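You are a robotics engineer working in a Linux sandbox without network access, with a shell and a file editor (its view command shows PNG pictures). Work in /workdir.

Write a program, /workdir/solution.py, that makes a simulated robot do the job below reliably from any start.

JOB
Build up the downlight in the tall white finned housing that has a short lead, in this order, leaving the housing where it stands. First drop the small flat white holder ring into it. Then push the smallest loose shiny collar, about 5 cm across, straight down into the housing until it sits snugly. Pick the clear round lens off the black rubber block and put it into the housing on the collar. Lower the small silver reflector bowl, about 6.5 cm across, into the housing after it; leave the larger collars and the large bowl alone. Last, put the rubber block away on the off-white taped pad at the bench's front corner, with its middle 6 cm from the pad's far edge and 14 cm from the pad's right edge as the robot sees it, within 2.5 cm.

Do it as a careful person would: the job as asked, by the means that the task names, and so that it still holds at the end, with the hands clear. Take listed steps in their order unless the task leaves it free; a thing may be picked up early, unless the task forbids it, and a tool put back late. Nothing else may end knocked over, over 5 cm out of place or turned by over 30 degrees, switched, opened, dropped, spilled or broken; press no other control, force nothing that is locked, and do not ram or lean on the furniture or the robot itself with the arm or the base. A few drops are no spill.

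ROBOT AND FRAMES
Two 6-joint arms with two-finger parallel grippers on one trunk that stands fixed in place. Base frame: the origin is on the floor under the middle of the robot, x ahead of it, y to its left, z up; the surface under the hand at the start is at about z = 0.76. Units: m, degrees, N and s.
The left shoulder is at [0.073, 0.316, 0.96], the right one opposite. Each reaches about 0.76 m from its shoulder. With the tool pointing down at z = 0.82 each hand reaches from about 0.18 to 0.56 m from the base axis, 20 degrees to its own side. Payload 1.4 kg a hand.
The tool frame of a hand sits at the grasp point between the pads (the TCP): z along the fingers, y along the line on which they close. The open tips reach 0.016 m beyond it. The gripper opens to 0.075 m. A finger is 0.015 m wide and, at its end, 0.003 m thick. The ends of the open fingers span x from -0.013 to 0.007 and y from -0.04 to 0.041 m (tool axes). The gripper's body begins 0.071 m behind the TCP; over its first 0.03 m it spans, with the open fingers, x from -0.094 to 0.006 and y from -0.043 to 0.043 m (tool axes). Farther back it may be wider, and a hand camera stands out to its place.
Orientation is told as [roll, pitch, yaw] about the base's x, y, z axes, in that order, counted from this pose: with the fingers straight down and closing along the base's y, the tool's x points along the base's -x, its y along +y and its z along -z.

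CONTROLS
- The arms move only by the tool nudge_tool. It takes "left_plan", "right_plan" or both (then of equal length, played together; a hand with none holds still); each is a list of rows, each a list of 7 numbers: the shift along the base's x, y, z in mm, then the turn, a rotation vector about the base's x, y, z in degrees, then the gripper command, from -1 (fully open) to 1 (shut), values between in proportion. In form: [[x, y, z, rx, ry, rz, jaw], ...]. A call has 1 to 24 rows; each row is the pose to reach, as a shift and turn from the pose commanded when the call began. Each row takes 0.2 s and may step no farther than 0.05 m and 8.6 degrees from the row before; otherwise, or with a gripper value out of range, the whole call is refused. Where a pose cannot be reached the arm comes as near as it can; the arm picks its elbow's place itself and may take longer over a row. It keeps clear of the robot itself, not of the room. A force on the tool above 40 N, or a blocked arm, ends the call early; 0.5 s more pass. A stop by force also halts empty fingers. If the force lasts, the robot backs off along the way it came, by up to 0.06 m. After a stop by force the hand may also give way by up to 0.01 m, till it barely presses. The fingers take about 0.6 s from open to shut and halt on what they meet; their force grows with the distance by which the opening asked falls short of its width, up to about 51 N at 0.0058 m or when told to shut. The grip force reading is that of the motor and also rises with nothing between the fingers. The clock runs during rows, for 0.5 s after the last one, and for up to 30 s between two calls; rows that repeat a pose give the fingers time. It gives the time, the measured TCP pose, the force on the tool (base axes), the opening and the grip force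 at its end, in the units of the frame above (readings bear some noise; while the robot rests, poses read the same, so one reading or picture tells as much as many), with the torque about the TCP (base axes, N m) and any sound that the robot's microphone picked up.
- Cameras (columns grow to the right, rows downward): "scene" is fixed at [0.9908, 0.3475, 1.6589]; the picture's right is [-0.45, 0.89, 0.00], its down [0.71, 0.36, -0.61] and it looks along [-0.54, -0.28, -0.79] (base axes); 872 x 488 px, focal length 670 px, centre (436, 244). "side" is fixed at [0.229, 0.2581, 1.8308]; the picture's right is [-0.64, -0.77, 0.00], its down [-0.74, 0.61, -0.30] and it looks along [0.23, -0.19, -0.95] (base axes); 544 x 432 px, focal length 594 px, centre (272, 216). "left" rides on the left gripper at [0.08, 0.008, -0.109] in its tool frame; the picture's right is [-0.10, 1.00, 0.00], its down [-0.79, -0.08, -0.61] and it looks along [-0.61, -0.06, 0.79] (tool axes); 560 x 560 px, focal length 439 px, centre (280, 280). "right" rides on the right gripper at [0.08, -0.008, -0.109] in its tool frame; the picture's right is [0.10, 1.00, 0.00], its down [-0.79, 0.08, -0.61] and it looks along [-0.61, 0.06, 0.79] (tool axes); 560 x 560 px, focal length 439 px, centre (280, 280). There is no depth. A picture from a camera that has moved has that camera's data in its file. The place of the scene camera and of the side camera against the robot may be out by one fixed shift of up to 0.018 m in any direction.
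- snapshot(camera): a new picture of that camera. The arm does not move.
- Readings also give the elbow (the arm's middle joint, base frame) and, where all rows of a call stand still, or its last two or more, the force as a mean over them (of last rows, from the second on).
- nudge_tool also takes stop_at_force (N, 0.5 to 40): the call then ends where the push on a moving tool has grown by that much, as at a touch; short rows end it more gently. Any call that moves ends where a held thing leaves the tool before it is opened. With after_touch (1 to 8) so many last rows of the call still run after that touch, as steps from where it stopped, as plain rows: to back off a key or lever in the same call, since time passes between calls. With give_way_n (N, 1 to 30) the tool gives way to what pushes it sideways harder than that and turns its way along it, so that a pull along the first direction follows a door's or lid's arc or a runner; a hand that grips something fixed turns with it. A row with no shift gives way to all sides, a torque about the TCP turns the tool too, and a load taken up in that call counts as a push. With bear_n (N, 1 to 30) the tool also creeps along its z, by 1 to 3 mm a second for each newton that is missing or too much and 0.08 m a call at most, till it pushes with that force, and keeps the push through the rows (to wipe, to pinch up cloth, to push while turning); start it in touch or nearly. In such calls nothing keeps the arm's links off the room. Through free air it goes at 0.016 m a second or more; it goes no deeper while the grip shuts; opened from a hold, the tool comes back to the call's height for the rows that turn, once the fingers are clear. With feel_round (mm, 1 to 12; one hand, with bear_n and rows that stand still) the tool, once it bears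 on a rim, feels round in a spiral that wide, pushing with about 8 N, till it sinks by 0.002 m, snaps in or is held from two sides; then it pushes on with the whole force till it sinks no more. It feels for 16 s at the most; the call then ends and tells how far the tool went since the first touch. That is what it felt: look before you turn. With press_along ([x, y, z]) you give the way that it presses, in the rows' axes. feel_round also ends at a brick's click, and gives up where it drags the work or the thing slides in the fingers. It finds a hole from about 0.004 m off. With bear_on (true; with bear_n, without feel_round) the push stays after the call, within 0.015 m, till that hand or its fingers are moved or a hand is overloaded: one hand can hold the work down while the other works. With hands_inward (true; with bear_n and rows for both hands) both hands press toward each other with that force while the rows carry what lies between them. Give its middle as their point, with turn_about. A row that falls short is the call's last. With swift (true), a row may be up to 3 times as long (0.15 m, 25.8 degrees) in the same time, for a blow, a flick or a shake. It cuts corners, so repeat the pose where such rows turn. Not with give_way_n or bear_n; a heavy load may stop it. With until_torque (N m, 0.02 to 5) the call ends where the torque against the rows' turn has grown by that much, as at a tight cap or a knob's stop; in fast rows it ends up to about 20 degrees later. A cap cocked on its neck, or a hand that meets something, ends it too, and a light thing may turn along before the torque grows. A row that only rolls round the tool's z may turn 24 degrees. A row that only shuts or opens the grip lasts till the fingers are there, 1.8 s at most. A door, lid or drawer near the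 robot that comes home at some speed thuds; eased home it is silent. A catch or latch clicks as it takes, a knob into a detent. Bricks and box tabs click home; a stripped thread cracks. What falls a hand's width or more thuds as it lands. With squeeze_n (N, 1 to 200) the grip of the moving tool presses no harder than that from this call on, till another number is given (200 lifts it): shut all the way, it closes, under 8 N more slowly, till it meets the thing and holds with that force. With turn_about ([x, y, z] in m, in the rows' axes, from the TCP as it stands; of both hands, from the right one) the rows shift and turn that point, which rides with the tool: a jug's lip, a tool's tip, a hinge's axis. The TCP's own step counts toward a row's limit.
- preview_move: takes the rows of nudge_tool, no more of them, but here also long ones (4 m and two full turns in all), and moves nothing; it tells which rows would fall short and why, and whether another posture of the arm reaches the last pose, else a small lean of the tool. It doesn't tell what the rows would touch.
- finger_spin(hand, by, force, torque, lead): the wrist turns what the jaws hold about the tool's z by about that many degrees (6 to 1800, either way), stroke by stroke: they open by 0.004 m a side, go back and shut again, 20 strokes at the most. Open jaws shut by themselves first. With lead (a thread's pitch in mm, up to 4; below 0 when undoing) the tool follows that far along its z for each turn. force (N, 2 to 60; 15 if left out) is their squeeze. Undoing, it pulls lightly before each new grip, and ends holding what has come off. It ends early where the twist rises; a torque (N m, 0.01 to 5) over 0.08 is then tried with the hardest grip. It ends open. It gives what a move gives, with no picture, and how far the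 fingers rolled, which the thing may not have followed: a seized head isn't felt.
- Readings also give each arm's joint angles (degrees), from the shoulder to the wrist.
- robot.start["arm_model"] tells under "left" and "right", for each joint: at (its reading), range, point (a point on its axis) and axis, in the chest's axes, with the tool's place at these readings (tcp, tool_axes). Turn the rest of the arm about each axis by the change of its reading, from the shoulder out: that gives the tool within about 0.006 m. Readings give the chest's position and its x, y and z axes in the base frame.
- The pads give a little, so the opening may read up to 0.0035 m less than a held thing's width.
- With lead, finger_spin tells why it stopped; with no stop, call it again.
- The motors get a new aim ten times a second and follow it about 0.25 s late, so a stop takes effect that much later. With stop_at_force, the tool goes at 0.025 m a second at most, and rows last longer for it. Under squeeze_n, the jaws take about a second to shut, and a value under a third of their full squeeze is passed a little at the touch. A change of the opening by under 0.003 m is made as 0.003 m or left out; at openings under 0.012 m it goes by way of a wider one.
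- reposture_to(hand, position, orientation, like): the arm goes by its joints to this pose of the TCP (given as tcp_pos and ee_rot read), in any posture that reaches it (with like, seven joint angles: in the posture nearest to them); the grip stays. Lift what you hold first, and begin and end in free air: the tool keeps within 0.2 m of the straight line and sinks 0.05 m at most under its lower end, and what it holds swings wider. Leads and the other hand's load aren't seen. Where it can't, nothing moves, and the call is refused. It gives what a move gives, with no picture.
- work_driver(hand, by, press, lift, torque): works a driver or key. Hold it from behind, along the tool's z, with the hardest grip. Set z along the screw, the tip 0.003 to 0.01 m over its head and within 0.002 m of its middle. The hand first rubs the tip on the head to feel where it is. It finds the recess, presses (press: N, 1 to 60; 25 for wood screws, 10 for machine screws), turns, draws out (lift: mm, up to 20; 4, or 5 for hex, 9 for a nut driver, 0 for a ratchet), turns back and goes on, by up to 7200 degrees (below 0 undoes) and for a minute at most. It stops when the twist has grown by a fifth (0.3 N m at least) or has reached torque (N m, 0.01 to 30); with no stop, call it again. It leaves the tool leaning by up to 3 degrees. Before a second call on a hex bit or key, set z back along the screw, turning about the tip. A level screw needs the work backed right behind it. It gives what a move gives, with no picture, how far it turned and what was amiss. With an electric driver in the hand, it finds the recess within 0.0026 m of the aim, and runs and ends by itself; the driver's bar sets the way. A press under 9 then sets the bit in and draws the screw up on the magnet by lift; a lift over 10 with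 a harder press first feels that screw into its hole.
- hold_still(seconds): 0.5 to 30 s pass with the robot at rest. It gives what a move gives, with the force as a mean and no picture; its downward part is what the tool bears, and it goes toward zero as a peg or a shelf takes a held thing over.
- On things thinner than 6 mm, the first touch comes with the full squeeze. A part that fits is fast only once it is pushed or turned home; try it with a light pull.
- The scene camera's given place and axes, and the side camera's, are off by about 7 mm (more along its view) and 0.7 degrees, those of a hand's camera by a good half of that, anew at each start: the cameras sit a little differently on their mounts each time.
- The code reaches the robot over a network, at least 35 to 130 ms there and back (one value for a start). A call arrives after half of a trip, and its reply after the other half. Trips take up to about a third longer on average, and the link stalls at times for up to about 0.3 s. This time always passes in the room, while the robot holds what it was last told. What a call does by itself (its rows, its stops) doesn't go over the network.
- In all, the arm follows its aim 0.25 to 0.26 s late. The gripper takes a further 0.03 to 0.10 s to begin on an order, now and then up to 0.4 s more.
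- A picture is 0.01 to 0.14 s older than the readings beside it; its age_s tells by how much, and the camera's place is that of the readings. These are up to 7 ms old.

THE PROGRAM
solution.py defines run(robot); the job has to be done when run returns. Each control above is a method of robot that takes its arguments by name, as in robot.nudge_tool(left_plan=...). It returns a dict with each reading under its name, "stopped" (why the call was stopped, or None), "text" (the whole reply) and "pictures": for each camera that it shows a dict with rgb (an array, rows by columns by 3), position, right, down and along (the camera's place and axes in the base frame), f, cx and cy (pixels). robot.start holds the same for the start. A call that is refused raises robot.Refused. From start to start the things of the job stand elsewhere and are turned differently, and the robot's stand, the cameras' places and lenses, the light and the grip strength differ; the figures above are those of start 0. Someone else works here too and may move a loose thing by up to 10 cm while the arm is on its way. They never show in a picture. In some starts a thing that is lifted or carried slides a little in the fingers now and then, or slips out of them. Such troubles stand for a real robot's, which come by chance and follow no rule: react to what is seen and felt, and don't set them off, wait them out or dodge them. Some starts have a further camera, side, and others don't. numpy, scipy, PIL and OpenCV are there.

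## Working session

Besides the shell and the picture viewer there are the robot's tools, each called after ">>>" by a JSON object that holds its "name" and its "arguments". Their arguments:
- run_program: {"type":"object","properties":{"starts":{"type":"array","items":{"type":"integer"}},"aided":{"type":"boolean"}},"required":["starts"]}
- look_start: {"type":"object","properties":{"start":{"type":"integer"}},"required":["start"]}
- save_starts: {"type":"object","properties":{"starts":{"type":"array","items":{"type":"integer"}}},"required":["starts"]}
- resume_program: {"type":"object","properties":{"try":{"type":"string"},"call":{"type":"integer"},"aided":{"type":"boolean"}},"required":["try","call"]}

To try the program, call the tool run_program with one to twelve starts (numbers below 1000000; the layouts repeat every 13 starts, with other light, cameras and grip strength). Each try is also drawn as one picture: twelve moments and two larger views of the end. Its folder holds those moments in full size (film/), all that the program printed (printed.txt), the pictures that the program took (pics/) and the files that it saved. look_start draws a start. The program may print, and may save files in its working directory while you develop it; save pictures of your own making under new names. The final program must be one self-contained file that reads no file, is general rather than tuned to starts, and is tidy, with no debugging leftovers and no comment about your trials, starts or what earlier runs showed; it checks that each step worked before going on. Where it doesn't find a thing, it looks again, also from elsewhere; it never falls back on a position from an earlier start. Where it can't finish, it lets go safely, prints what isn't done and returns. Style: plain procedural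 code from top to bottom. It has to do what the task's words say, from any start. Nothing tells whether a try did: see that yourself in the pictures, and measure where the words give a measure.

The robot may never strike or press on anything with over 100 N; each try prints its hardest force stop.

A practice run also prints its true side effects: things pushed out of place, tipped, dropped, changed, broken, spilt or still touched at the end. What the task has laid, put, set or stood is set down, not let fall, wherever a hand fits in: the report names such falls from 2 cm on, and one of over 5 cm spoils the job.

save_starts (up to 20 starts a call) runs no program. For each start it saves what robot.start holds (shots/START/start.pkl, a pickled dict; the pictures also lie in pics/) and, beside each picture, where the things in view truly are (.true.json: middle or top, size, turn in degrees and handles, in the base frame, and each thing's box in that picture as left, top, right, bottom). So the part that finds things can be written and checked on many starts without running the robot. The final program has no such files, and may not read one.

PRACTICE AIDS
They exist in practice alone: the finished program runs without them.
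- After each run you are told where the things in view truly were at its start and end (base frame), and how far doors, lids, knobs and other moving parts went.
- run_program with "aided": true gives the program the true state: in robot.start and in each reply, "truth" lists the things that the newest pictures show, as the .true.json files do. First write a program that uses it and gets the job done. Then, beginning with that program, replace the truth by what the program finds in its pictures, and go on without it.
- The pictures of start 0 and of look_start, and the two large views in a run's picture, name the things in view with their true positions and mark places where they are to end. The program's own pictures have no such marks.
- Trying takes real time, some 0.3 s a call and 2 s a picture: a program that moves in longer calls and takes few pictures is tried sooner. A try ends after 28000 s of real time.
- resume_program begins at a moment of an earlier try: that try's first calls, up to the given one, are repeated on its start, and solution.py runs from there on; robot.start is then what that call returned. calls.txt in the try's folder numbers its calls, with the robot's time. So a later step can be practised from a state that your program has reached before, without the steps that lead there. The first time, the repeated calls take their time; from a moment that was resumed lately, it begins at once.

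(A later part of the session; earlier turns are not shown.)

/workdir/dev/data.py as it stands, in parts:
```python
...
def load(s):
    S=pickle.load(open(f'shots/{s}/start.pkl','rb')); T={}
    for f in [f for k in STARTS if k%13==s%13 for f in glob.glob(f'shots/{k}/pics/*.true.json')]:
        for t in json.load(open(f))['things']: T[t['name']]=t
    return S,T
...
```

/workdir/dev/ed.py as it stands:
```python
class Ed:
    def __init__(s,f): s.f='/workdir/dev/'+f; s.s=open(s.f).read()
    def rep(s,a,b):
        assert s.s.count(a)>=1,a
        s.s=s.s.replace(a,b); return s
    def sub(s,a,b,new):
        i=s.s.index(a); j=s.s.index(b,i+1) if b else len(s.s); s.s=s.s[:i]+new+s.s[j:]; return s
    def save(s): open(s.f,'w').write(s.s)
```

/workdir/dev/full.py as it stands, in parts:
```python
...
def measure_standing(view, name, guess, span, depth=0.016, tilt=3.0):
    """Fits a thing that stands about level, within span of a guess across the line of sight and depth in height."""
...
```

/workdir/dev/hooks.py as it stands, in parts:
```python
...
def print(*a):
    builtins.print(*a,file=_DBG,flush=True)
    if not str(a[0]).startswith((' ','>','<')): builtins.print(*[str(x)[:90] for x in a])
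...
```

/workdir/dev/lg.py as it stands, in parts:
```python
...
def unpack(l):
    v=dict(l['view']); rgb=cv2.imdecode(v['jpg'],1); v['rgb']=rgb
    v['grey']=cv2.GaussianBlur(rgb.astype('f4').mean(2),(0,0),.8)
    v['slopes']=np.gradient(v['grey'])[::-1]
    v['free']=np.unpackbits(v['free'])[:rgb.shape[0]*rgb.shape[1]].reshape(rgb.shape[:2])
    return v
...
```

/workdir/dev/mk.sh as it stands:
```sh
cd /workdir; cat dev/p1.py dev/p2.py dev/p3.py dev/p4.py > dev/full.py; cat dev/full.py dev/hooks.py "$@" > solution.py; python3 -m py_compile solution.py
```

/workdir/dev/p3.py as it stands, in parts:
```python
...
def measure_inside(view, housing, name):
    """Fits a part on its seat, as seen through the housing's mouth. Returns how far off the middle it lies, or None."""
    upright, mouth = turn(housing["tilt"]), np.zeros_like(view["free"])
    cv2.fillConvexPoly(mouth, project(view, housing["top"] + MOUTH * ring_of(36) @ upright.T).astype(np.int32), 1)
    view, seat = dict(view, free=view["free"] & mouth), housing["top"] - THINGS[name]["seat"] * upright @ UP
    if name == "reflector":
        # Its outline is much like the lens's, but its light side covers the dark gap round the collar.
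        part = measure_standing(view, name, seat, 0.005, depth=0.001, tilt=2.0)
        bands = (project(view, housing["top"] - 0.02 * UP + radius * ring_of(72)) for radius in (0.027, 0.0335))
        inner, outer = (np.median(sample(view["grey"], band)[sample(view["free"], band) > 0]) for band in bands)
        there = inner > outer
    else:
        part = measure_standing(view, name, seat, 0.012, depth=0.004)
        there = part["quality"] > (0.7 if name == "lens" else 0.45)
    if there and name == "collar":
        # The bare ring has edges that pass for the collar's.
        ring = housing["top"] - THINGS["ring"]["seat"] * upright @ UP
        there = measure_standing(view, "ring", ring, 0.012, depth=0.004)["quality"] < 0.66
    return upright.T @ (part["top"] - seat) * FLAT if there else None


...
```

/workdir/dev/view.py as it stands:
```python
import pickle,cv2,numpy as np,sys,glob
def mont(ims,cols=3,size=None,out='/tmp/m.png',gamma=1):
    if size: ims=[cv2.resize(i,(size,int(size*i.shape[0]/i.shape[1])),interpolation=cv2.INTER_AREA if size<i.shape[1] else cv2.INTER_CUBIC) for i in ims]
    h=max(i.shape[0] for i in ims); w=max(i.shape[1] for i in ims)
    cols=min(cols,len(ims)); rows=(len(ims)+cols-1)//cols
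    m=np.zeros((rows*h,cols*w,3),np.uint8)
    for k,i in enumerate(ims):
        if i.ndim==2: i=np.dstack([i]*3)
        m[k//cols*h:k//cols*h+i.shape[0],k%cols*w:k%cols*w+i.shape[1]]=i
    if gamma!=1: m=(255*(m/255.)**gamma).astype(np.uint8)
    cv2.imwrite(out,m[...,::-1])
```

>>> {"name": "run_program", "arguments": {"starts": [118,124,120], "aided": true}}

```text
start 118: the program ran to its end; ended at 124 s after 157 calls; force stops 0; side effects: none; picture: runs/066_start118/film.png
truly, at the start (base frame, m): holder ring middle [0.569, 0.35, 0.762], turned 107.0 degrees; downlight housing middle [0.547, 0.088, 0.794], turned -76.0 degrees; reflector collar middle [0.36, 0.04, 0.774], turned -90.0 degrees; first housing mouth top [0.547, 0.088, 0.775], turned -68.0 degrees; lens middle [0.34, 0.14, 0.785], turned -90.0 degrees; reflector middle [0.38, 0.24, 0.776], turned -90.0 degrees; rubber block middle [0.34, 0.14, 0.772], turned -90.0 degrees; taped work pad top [0.334, -0.182, 0.762], turned -90.0 degrees; right torque collar middle [0.325, -0.305, 0.971], turned to 60.0 degrees (shut 0.0, open 200.0); electric screwdriver middle [0.326, -0.305, 1.085], turned -60.0 degrees; right driver bit middle [0.324, -0.305, 0.917], turned to -0.0 degrees (shut 0.0, open 360.0); right start lever middle [0.338, -0.326, 1.057], turned to -0.0 degrees (shut 0.0, open 4.0); tissue paper middle [0.264, -0.215, 0.762], its own corners [[0.224, -0.196, 0.762], [0.245, -0.255, 0.762], [0.303, -0.233, 0.762], [0.282, -0.175, 0.762]], 100% lying open; tissue paper middle [0.31, 0.356, 0.762], its own corners [[0.301, 0.353, 0.764], [0.306, 0.347, 0.76], [0.319, 0.358, 0.76], [0.313, 0.365, 0.76]], 100% lying open; small downlight housing middle [0.491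, -0.169, 0.783], turned -90.0 degrees; lead connector middle [0.46, 0.086, 0.763], turned -106.0 degrees
truly, at the end (base frame, m): holder ring middle [0.55, 0.089, 0.778], turned 73.0 degrees; downlight housing middle [0.547, 0.088, 0.794], turned -76.0 degrees; reflector collar middle [0.36, 0.04, 0.774], turned -90.0 degrees; first housing mouth top [0.547, 0.088, 0.775], turned -68.0 degrees; lens middle [0.34, 0.14, 0.785], turned -90.0 degrees; reflector middle [0.38, 0.24, 0.776], turned -90.0 degrees; rubber block middle [0.34, 0.14, 0.772], turned -90.0 degrees; taped work pad top [0.334, -0.182, 0.762], turned -90.0 degrees; downlight lead middle [0.498, 0.079, 0.764]; electric screwdriver middle [0.326, -0.305, 1.085], turned -60.0 degrees; lead connector middle [0.46, 0.086, 0.763], turned -105.0 degrees; right start lever middle [0.338, -0.326, 1.057], turned to -0.0 degrees (shut 0.0, open 4.0); screw bag middle [0.622, -0.061, 0.784]; right torque collar middle [0.325, -0.305, 0.971], turned to 60.0 degrees (shut 0.0, open 200.0); right driver bit middle [0.324, -0.305, 0.917], turned to -0.0 degrees (shut 0.0, open 360.0); small downlight housing middle [0.491, -0.169, 0.783], turned -90.0 degrees
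truly, parts that move: right torque collar turns from 0 (shut) to 200 (open) degrees: 60 at the start, 60 to 60 on the way, 60 at the end; right driver bit turns from 0 (shut) to 360 (open) degrees: -0 at the start, -0 to -0 on the way, -0 at the end; right start lever turns from 0 (shut) to 4 (open) degrees: -0 at the start, -0 to -0 on the way, -0 at the end
[-9.  4.] >[-5.  3.] > H [547.  88.]
[0. 7.] >[0. 7.] > H [547.  88.]
[5. 3.] > H [547.  88.]
[3. 1.] > H [547.  88.]
calls 157 pics 33 real 165 s cpu 8

start 124: the program ran to its end; ended at 240 s after 246 calls; force stops 0; side effects: none; picture: runs/066_start124/film.png
truly, at the start (base frame, m): holder ring middle [0.6, 0.202, 0.762], turned -92.0 degrees; downlight housing middle [0.597, 0.033, 0.794], turned 115.0 degrees; reflector collar middle [0.41, -0.01, 0.774], turned -90.0 degrees; first housing mouth top [0.597, 0.033, 0.775], turned 123.0 degrees; lens middle [0.39, 0.09, 0.785], turned -90.0 degrees; reflector middle [0.43, 0.19, 0.776], turned -90.0 degrees; rubber block middle [0.39, 0.09, 0.772], turned -90.0 degrees; taped work pad top [0.384, -0.232, 0.762], turned -90.0 degrees; right torque collar middle [0.375, -0.355, 0.971], turned to 60.0 degrees (shut 0.0, open 200.0); electric screwdriver middle [0.376, -0.355, 1.085], turned -60.0 degrees; right driver bit middle [0.374, -0.355, 0.917], turned to -0.0 degrees (shut 0.0, open 360.0); tissue paper middle [0.314, -0.265, 0.762], its own corners [[0.274, -0.246, 0.762], [0.295, -0.305, 0.762], [0.353, -0.283, 0.762], [0.332, -0.225, 0.762]], 100% lying open; right start lever middle [0.388, -0.376, 1.057], turned to -0.0 degrees (shut 0.0, open 4.0); tissue paper middle [0.36, 0.306, 0.762], its own corners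 [[0.351, 0.303, 0.764], [0.356, 0.297, 0.76], [0.369, 0.308, 0.76], [0.363, 0.315, 0.76]], 100% lying open; large reflector collar middle [0.418, 0.652, 0.78], turned -22.0 degrees; small downlight housing middle [0.541, -0.219, 0.783], turned -90.0 degrees
truly, at the end (base frame, m): holder ring middle [0.584, 0.04, 0.778], turned -88.0 degrees; downlight housing middle [0.596, 0.033, 0.794], turned 113.0 degrees; reflector collar middle [0.41, -0.01, 0.774], turned -90.0 degrees; first housing mouth top [0.596, 0.033, 0.775], turned 121.0 degrees; lens middle [0.39, 0.09, 0.785], turned -90.0 degrees; reflector middle [0.43, 0.19, 0.776], turned -90.0 degrees; rubber block middle [0.39, 0.09, 0.772], turned -90.0 degrees; taped work pad top [0.384, -0.232, 0.762], turned -90.0 degrees; downlight lead middle [0.642, 0.05, 0.764]; lead connector middle [0.681, 0.051, 0.763], turned 87.0 degrees; screw bag middle [0.672, -0.111, 0.784]; electric screwdriver middle [0.376, -0.355, 1.085], turned -60.0 degrees; right torque collar middle [0.375, -0.355, 0.971], turned to 60.0 degrees (shut 0.0, open 200.0); right start lever middle [0.388, -0.376, 1.057], turned to -0.0 degrees (shut 0.0, open 4.0); right driver bit middle [0.374, -0.355, 0.917], turned to -0.0 degrees (shut 0.0, open 360.0); small downlight housing middle [0.541, -0.219, 0.783], turned -90.0 degrees
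truly, parts that move: right torque collar turns from 0 (shut) to 200 (open) degrees: 60 at the start, 60 to 60 on the way, 60 at the end; right driver bit turns from 0 (shut) to 360 (open) degrees: -0 at the start, -0 to -0 on the way, -0 at the end; right start lever turns from 0 (shut) to 4 (open) degrees: -0 at the start, -0 to -0 on the way, -0 at the end; first housing right screw turns from 1800 (shut) to 0 (open) degrees: -0 at the start, -0 to -0 on the way, -0 at the end
[-13.   6.] >[-13.   6.] >[-13.   6.] > H [597.  33.]
the housing is not to be seen
[-13.   6.] >[-13.   6.] >[-13.   6.] > H [597.  33.]
the housing is not to be seen
[-12.   7.] >[-12.   6.] >[-11.   6.] > H [596.  33.]
the housing is not to be seen
[-12.   8.] >[-12.   8.] >[-12.   7.] > H [596.  33.]
calls 246 pics 48 real 296 s cpu 11

start 120: the program ran to its end; ended at 135 s after 169 calls; force stops 0; side effects: none; picture: runs/066_start120/film.png
truly, at the start (base frame, m): holder ring middle [0.587, 0.343, 0.762], turned 147.0 degrees; downlight housing middle [0.467, 0.103, 0.794], turned -89.0 degrees; reflector collar middle [0.36, 0.04, 0.774], turned -90.0 degrees; first housing mouth top [0.467, 0.103, 0.775], turned -81.0 degrees; lens middle [0.34, 0.14, 0.785], turned -90.0 degrees; reflector middle [0.38, 0.24, 0.776], turned -90.0 degrees; rubber block middle [0.34, 0.14, 0.772], turned -90.0 degrees; taped work pad top [0.334, -0.182, 0.762], turned -90.0 degrees; right torque collar middle [0.325, -0.305, 0.971], turned to 60.0 degrees (shut 0.0, open 200.0); electric screwdriver middle [0.326, -0.305, 1.085], turned -60.0 degrees; right driver bit middle [0.324, -0.305, 0.917], turned to -0.0 degrees (shut 0.0, open 360.0); right start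 lever middle [0.338, -0.326, 1.057], turned to -0.0 degrees (shut 0.0, open 4.0); tissue paper middle [0.264, -0.215, 0.762], its own corners [[0.224, -0.196, 0.762], [0.245, -0.255, 0.762], [0.303, -0.233, 0.762], [0.282, -0.175, 0.762]], 100% lying open; tissue paper middle [0.31, 0.356, 0.762], its own corners [[0.301, 0.353, 0.764], [0.306, 0.347, 0.76], [0.319, 0.358, 0.76], [0.313, 0.365, 0.76]], 100% lying open; lead connector middle [0.382, 0.12, 0.763], turned -119.0 degrees; downlight lead middle [0.418, 0.104, 0.764]
truly, at the end (base frame, m): holder ring middle [0.482, 0.099, 0.778], turned 110.0 degrees; downlight housing middle [0.469, 0.103, 0.794], turned -86.0 degrees; reflector collar middle [0.36, 0.04, 0.774], turned -90.0 degrees; first housing mouth top [0.469, 0.103, 0.775], turned -78.0 degrees; lens middle [0.34, 0.14, 0.785], turned -90.0 degrees; reflector middle [0.38, 0.24, 0.776], turned -90.0 degrees; rubber block middle [0.34, 0.14, 0.772], turned -90.0 degrees; taped work pad top [0.334, -0.182, 0.762], turned -90.0 degrees; downlight lead middle [0.419, 0.103, 0.764]; electric screwdriver middle [0.326, -0.305, 1.085], turned -60.0 degrees; lead connector middle [0.384, 0.119, 0.763], turned -119.0 degrees; right start lever middle [0.338, -0.326, 1.057], turned to -0.0 degrees (shut 0.0, open 4.0); right torque collar middle [0.325, -0.305, 0.971], turned to 60.0 degrees (shut 0.0, open 200.0); screw bag middle [0.622, -0.061, 0.784]; right driver bit middle [0.324, -0.305, 0.917], turned to -0.0 degrees (shut 0.0, open 360.0); small downlight housing middle [0.491, -0.169, 0.783], turned -90.0 degrees
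truly, parts that move: right torque collar turns from 0 (shut) to 200 (open) degrees: 60 at the start, 60 to 60 on the way, 60 at the end; right driver bit turns from 0 (shut) to 360 (open) degrees: -0 at the start, -0 to -0 on the way, -0 at the end; right start lever turns from 0 (shut) to 4 (open) degrees: -0 at the start, -0 to -0 on the way, -0 at the end
[-11.   8.] >[-5.  5.] >[-3.  4.] > H [467. 103.]
[ 1. 10.] >[2. 7.] >[3. 6.] > H [467. 103.]
[13. -4.] unseen> H [469. 103.]
calls 169 pics 34 real 173 s cpu 8
```

```bash
cd /workdir && grep -n "TRUE\|^> \|^<  tip" runs/063_start109/dbg.txt | sed -n '18,48p' | cut -c1-190; python3 - <<'E'
import pickle
L=pickle.load(open('/workdir/runs/063_start109/log.pkl','rb'))
last=None
for i,l in enumerate(L):
    T=l['truth'] or {}
    r,c,h=T.get('holder ring'),T.get('reflector collar'),T.get('downlight housing')
    s=(r and (r['centre'],r.get('tilt'),r.get('foot_top_z')),c and (c['centre'],c.get('tilt')))
    if s!=last and i>12: print(i,l['call'],l['tag'],s)
    last=s
E
```

```text
71:> locate ['collar'] t=53.0 call=56
76:> take ['collar', 25] t=58.1 call=62
88:> put_in ['collar'] t=68.9 call=73
89:> line_up [0.0025] t=68.9 call=73
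106:> sink_loose [] t=77.7 call=85
114:  TRUE [('collar', [0.593, 0.128, 0.831], 2, [0.816, 0.846]), ('housing', [0.598, 0.131, 0.794], 0, [0.76, 0.828])]
116:  TRUE [('collar', [0.591, 0.132, 0.792], 4, [0.776, 0.808]), ('housing', [0.598, 0.131, 0.794], 0, [0.76, 0.828])]
119:> look_inside ['collar'] t=88.2 call=94
125:<  tip [633.1 140.6 919.4] gap 0.0 F [14.2 -2.3  2.6] [-7.3  1.3  0. ]
126:> centre_collar [] t=90.6 call=97
142:> look_inside ['collar'] t=104.0 call=112
148:<  tip [635.8 137.3 920.2] gap 0.0 F [ 4.9 -0.9  1.6] [ 2.7  1.2 -0. ]
149:> press_collar [] t=106.4 call=115
166:<  tip [596.5 132.  846.1] gap 0.0 F [-4.8  1.5 -3.6] None
167:> look_inside ['collar'] t=120.7 call=131
173:<  tip [635.5 141.1 924.7] gap 0.0 F [11.5 -2.3  2.1] [ 2.7  0.7 -0. ]
174:> build_in ['lens'] t=123.1 call=134
175:> locate ['lens'] t=123.1 call=134
179:> take ['lens', 25] t=127.0 call=139
191:> put_in ['lens'] t=137.5 call=150
192:> line_up [0.0025] t=137.5 call=150
208:> let_go [] t=145.4 call=160
214:> touch_down [np.float64(0.7900896815903319)] t=152.8 call=166
228:<  tip [385.5 186.9 788.6] gap 43.5 F [-4.9  2.2  1.8] None
230:  TRUE [('lens', [0.388, 0.191, 0.79], 3, [0.787, 0.793]), ('housing', [0.598, 0.131, 0.794], 0, [0.76, 0.828])]
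232:  TRUE [('lens', [0.388, 0.191, 0.785], 0, [0.784, 0.787]), ('housing', [0.598, 0.131, 0.794], 0, [0.76, 0.828])]
235:> look_inside ['lens'] t=168.3 call=182
240:<  tip [633.8 140.8 913.3] gap 75.0 F [-14.9   2.6  -3.3] None
241:> locate ['lens'] t=170.9 call=185
245:> take ['lens', 25] t=174.8 call=190
258:> put_in ['lens'] t=186.3 call=202
17 73 see_load collar (([0.591, 0.122, 0.778], 0, [0.776, 0.779]), ([0.41, 0.092, 0.793], 0))
18 79 see_load collar (([0.591, 0.122, 0.778], 0, [0.776, 0.779]), ([0.596, 0.13, 0.856], 1))
20 81 see_load collar (([0.591, 0.122, 0.778], 0, [0.776, 0.779]), ([0.597, 0.132, 0.844], 1))
22 83 see_load collar (([0.591, 0.122, 0.778], 0, [0.776, 0.779]), ([0.595, 0.133, 0.849], 1))
24 85 see_load collar (([0.591, 0.122, 0.778], 0, [0.776, 0.779]), ([0.599, 0.131, 0.852], 0))
26 87 confirm housing (([0.591, 0.122, 0.778], 0, [0.776, 0.779]), ([0.598, 0.131, 0.832], 1))
27 89 confirm housing (([0.591, 0.122, 0.778], 0, [0.776, 0.779]), ([0.594, 0.129, 0.831], 2))
28 91 confirm housing (([0.591, 0.122, 0.778], 0, [0.776, 0.779]), ([0.592, 0.129, 0.831], 2))
29 97 look_inside housing (([0.592, 0.12, 0.778], 0, [0.776, 0.779]), ([0.591, 0.132, 0.792], 4))
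34 115 look_inside housing (([0.604, 0.12, 0.778], 0, [0.776, 0.779]), ([0.601, 0.131, 0.792], 4))
54 190 confirm lens (None, ([0.601, 0.131, 0.792], 4))
59 208 see_load lens (([0.604, 0.12, 0.778], 0, [0.776, 0.779]), ([0.601, 0.131, 0.792], 4))
63 212 confirm housing (None, ([0.601, 0.131, 0.792], 4))
64 214 confirm housing (None, ([0.601, 0.13, 0.792], 4))
65 220 look_inside housing (([0.606, 0.119, 0.777], 0, [0.776, 0.779]), ([0.603, 0.129, 0.792], 4))
67 225 confirm reflector (None, ([0.603, 0.129, 0.792], 4))
75 260 look_inside housing (([0.605, 0.12, 0.777], 0, [0.776, 0.779]), ([0.602, 0.131, 0.792], 4))
```

```bash
cd /workdir && grep "look_inside ring\|look_inside housing" runs/066_start120/dbg.txt | tail -4 | cut -c1-150; python3 dev/lg.py "66.120:$(grep 'look_inside ring' runs/066_start120/dbg.txt | tail -1 | sed 's/^ *\[\([0-9]*\)\].*/\1/') 66.124:$(grep 'look_inside ring' runs/066_start124/dbg.txt | tail -1 | sed 's/^ *\[\([0-9]*\)\].*/\1/') 63.109:$(grep 'look_inside collar' runs/063_start109/dbg.txt | tail -1 | sed 's/^ *\[\([0-9]*\)\].*/\1/')" "dict(half=130,K=1.5,cols=3,dots=True,mask=False)"
```

```text
   [31] look_inside housing [469.5  98.4 837.3] d [4.3 1.4 3.3] tilt [1.  0.1]  q 0.91 err [ 2.5 -4.6 10.3]
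   [32] look_inside ring [471.1 106.  789.7] d [1.8 6.8 1.4] tilt [0.2 0.3]  q 0.97 err [ 1.1 -3.  10.7]
   [35] look_inside housing [473.5  97.4 835.4] d [7.8 1.3 1.6] tilt [ 0.4 -0.9]  q 0.90 err [ 4.5 -5.6  8.4]
   [36] look_inside ring [485.6  94.4 794.8] d [11.3 -3.3  8.3] tilt [0.  0.2]  q 0.26 err [ 3.6 -4.6 15.8]
```

View /tmp/m.png

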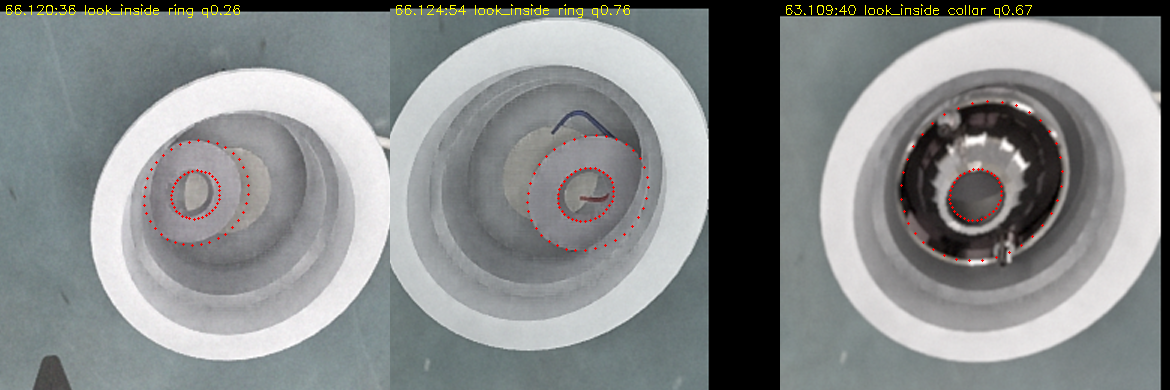

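```bash
cd /workdir && cat dev/t22.py; cat dev/lg.py | head -30
```

```text
import glob,pickle,numpy as np,sys,collections
NM=dict(housing='downlight housing',ring='holder ring',collar='reflector collar',lens='lens',reflector='reflector')
D=collections.defaultdict(list)
for f in sorted(glob.glob('runs/0*_start*/log.pkl')):
    if int(f[5:8])<35: continue
    L=pickle.load(open(f,'rb'))
    for i,l in enumerate(L):
        if l['tag'].startswith('look_inside') and l['name']!='housing' and l['truth']:
            T=l['truth']; h=T.get(NM['housing'])
            if not h: continue
            ins=[n for n in ('ring','collar','lens','reflector') if NM[n] in T and np.hypot(*(np.array(T[NM[n]]['centre'])-h['centre'])[:2])<.03]
            top=ins[-1] if ins else 'empty'
            if top!='empty' and T[NM[top]]['tilt']>20: top+='-turned'
            D[l['name'],top].append((round(l['found']['quality'],2),f[6:8]+'.'+f.split('start')[1].split('/')[0]+':%d'%i))
for k,v in sorted(D.items()):
    v.sort(); print(k,len(v),'low',[(float(a),b) for a,b in v[:3]],'high',[(float(a),b) for a,b in v[-3:]])
import sys; sys.path.insert(0,'/workdir/dev')
from view import *
import full
from full import *
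np.set_printoptions(precision=2,suppress=True,linewidth=200)
_C={}
def logs(run):
    if run not in _C: _C[run]=pickle.load(open(glob.glob('/workdir/runs/%03d_start%s'%(int(str(run).split('.')[0]),(str(run)+'.*').split('.')[1]))[0]+'/log.pkl','rb'))
    return _C[run]
def unpack(l):
    v=dict(l['view']); rgb=cv2.imdecode(v['jpg'],1); v['rgb']=rgb
    v['grey']=cv2.GaussianBlur(rgb.astype('f4').mean(2),(0,0),.8)
    v['slopes']=np.gradient(v['grey'])[::-1]
    v['free']=np.unpackbits(v['free'])[:rgb.shape[0]*rgb.shape[1]].reshape(rgb.shape[:2])
    return v
def draw(l,half=110,K=1.8,found=None,dots=True,gamma=.8,mask=False,v=None):
    v=v or unpack(l); f=found or l['found']; name=l['name']
    im=(255*(v['rgb']/255.)**gamma).astype('u1')
    if mask: im[v['free']==0,2]=160
    c=project(v,f['top']); 
    if half is None: c=np.array(im.shape[1::-1])/2; half=max(im.shape)/2
    M=np.array([[K,0,K*(half-c[0])],[0,K,K*(half-c[1])]]); n=int(2*half*K)
    im=cv2.warpAffine(im,M,(n,n),flags=cv2.INTER_CUBIC)
    if dots:
        o=outlines_of(v,name)[0](np.r_[f['top'],f['tilt'][:2],f['yaw']])
        for u in project(v,o[0][o[4]][::2])@M[:,:2].T+M[:,2]: cv2.circle(im,(int(round(u[0])),int(round(u[1]))),1,(255,0,0),-1)
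    cv2.putText(im,'%s q%.2f'%(l.get('lab',l['tag']),f['quality']),(4,14),0,.45,(255,255,0),1)
    return im
if __name__=='__main__':
    kw=eval(sys.argv[2]) if len(sys.argv)>2 else {}
```

```bash
cd /workdir && cat > dev/t31.py <<'E'
import sys; sys.path.insert(0,'/workdir/dev')
from lg import *
import collections
D=collections.defaultdict(list)
for f in sorted(glob.glob('runs/0*_start*/log.pkl')):
    if int(f[5:8])<43: continue
    L=pickle.load(open(f,'rb'))
    for i,l in enumerate(L):
        if l['tag']=='look_inside ring' and l['truth'] and 'housing' in L[i-1]['tag']:
            T=l['truth']; h=T.get('downlight housing'); r=T.get('holder ring')
            if not h: continue
            off=None if not r else (np.array(r['centre'])-h['centre'])[:2]
            inside=off is None or np.hypot(*off)<.03
            if inside and off is not None and np.hypot(*off)<.006: continue
            v=unpack(l); seat=l['args'][0]; res=[]
            for span,depth in ((.012,.004),(.016,.004),(.016,.002)):
                p=measure_standing(v,'ring',seat,span,depth=depth); res.append(p['quality'])
            D[inside].append((*np.round(res,2).tolist(),f[6:8]+'.'+f.split('start')[1].split('/')[0]+':%d'%i,None if off is None else (off*1e3).round().tolist(),((p['top']-seat)*1e3).round().tolist()))
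for k,v in D.items():
    print(k,len(v))
    for x in (sorted(v)[:9] if k else sorted(v,key=lambda x:-max(x[:3]))[:5]): print(x)
E
python3 dev/t31.py
```

```text
True 47
(0.26, 0.72, 0.72, '66.120:36', [13.0, -4.0], [14.0, -2.0, 0.0])
(0.69, 0.69, 0.68, '65.120:12', [-10.0, 9.0], [-11.0, 9.0, 0.0])
(0.69, 0.69, 0.68, '66.124:42', [-11.0, 6.0], [-11.0, 7.0, 1.0])
(0.7, 0.7, 0.69, '65.120:40', [-13.0, -7.0], [-13.0, -6.0, 0.0])
(0.72, 0.72, 0.69, '66.120:12', [-11.0, 8.0], [-12.0, 8.0, -0.0])
(0.72, 0.72, 0.72, '66.124:10', [-13.0, 6.0], [-12.0, 7.0, 0.0])
(0.73, 0.73, 0.73, '43.16:6', [11.0, -9.0], [11.0, -8.0, -0.0])
(0.74, 0.74, 0.73, '66.124:50', [-12.0, 8.0], [-12.0, 8.0, 1.0])
(0.76, 0.76, 0.76, '66.124:54', [-12.0, 7.0], [-12.0, 8.0, 1.0])
False 17
(0.28, 0.28, 0.25, '43.28:6', [69.0, 63.0], [2.0, -1.0, -1.0])
(0.27, 0.27, 0.28, '50.29:11', [130.0, 238.0], [-1.0, -4.0, 0.0])
(0.28, 0.28, 0.26, '63.120:5', [120.0, 239.0], [-1.0, -4.0, 0.0])
(0.27, 0.27, 0.22, '53.100:9', [-23.0, 96.0], [-3.0, 2.0, 0.0])
(0.27, 0.27, 0.25, '53.102:5', [-50.0, 102.0], [-4.0, 1.0, -0.0])
```

```bash
cd /workdir/dev && python3 - <<'E'
from ed import Ed
e=Ed('p3.py')
e.rep("part = measure_standing(view, name, seat, 0.012, depth=0.004)",'part = measure_standing(view, name, seat, 0.016 if name == "ring" else 0.012, depth=0.004)')
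e.rep('measure_standing(view, "ring", ring, 0.012, depth=0.004)','measure_standing(view, "ring", ring, 0.016, depth=0.004)')
e.save()
E
cd ..; sh dev/mk.sh; cat > dev/t32.py <<'E'
import sys; sys.path.insert(0,'/workdir/dev')
from lg import *
R=[]
for f in sorted(glob.glob('runs/0*_start*/log.pkl')):
    if int(f[5:8])<50: continue
    L=pickle.load(open(f,'rb'))
    for i,l in enumerate(L):
        if l['tag']=='look_inside ring' and l['truth'] and 'collar' in L[i-1]['tag']:
            T=l['truth']; h=T.get('downlight housing'); r=T.get('reflector collar')
            if not h or not r: continue
            inside=np.hypot(*(np.array(r['centre'])-h['centre'])[:2])<.03
            p=measure_standing(unpack(l),'ring',l['args'][0],.016,depth=.004)
            R.append((bool(inside),round(float(p['quality']),2),round(float(l['found']['quality']),2)))
print(len(R),sorted(r for r in R if r[0])[-6:],[r for r in R if not r[0]])
E
python3 dev/t32.py
```

```text
84 [(True, 0.55, 0.55), (True, 0.56, 0.56), (True, 0.56, 0.56), (True, 0.56, 0.56), (True, 0.58, 0.58), (True, 0.59, 0.59)] [(False, 0.99, 0.99)]
```

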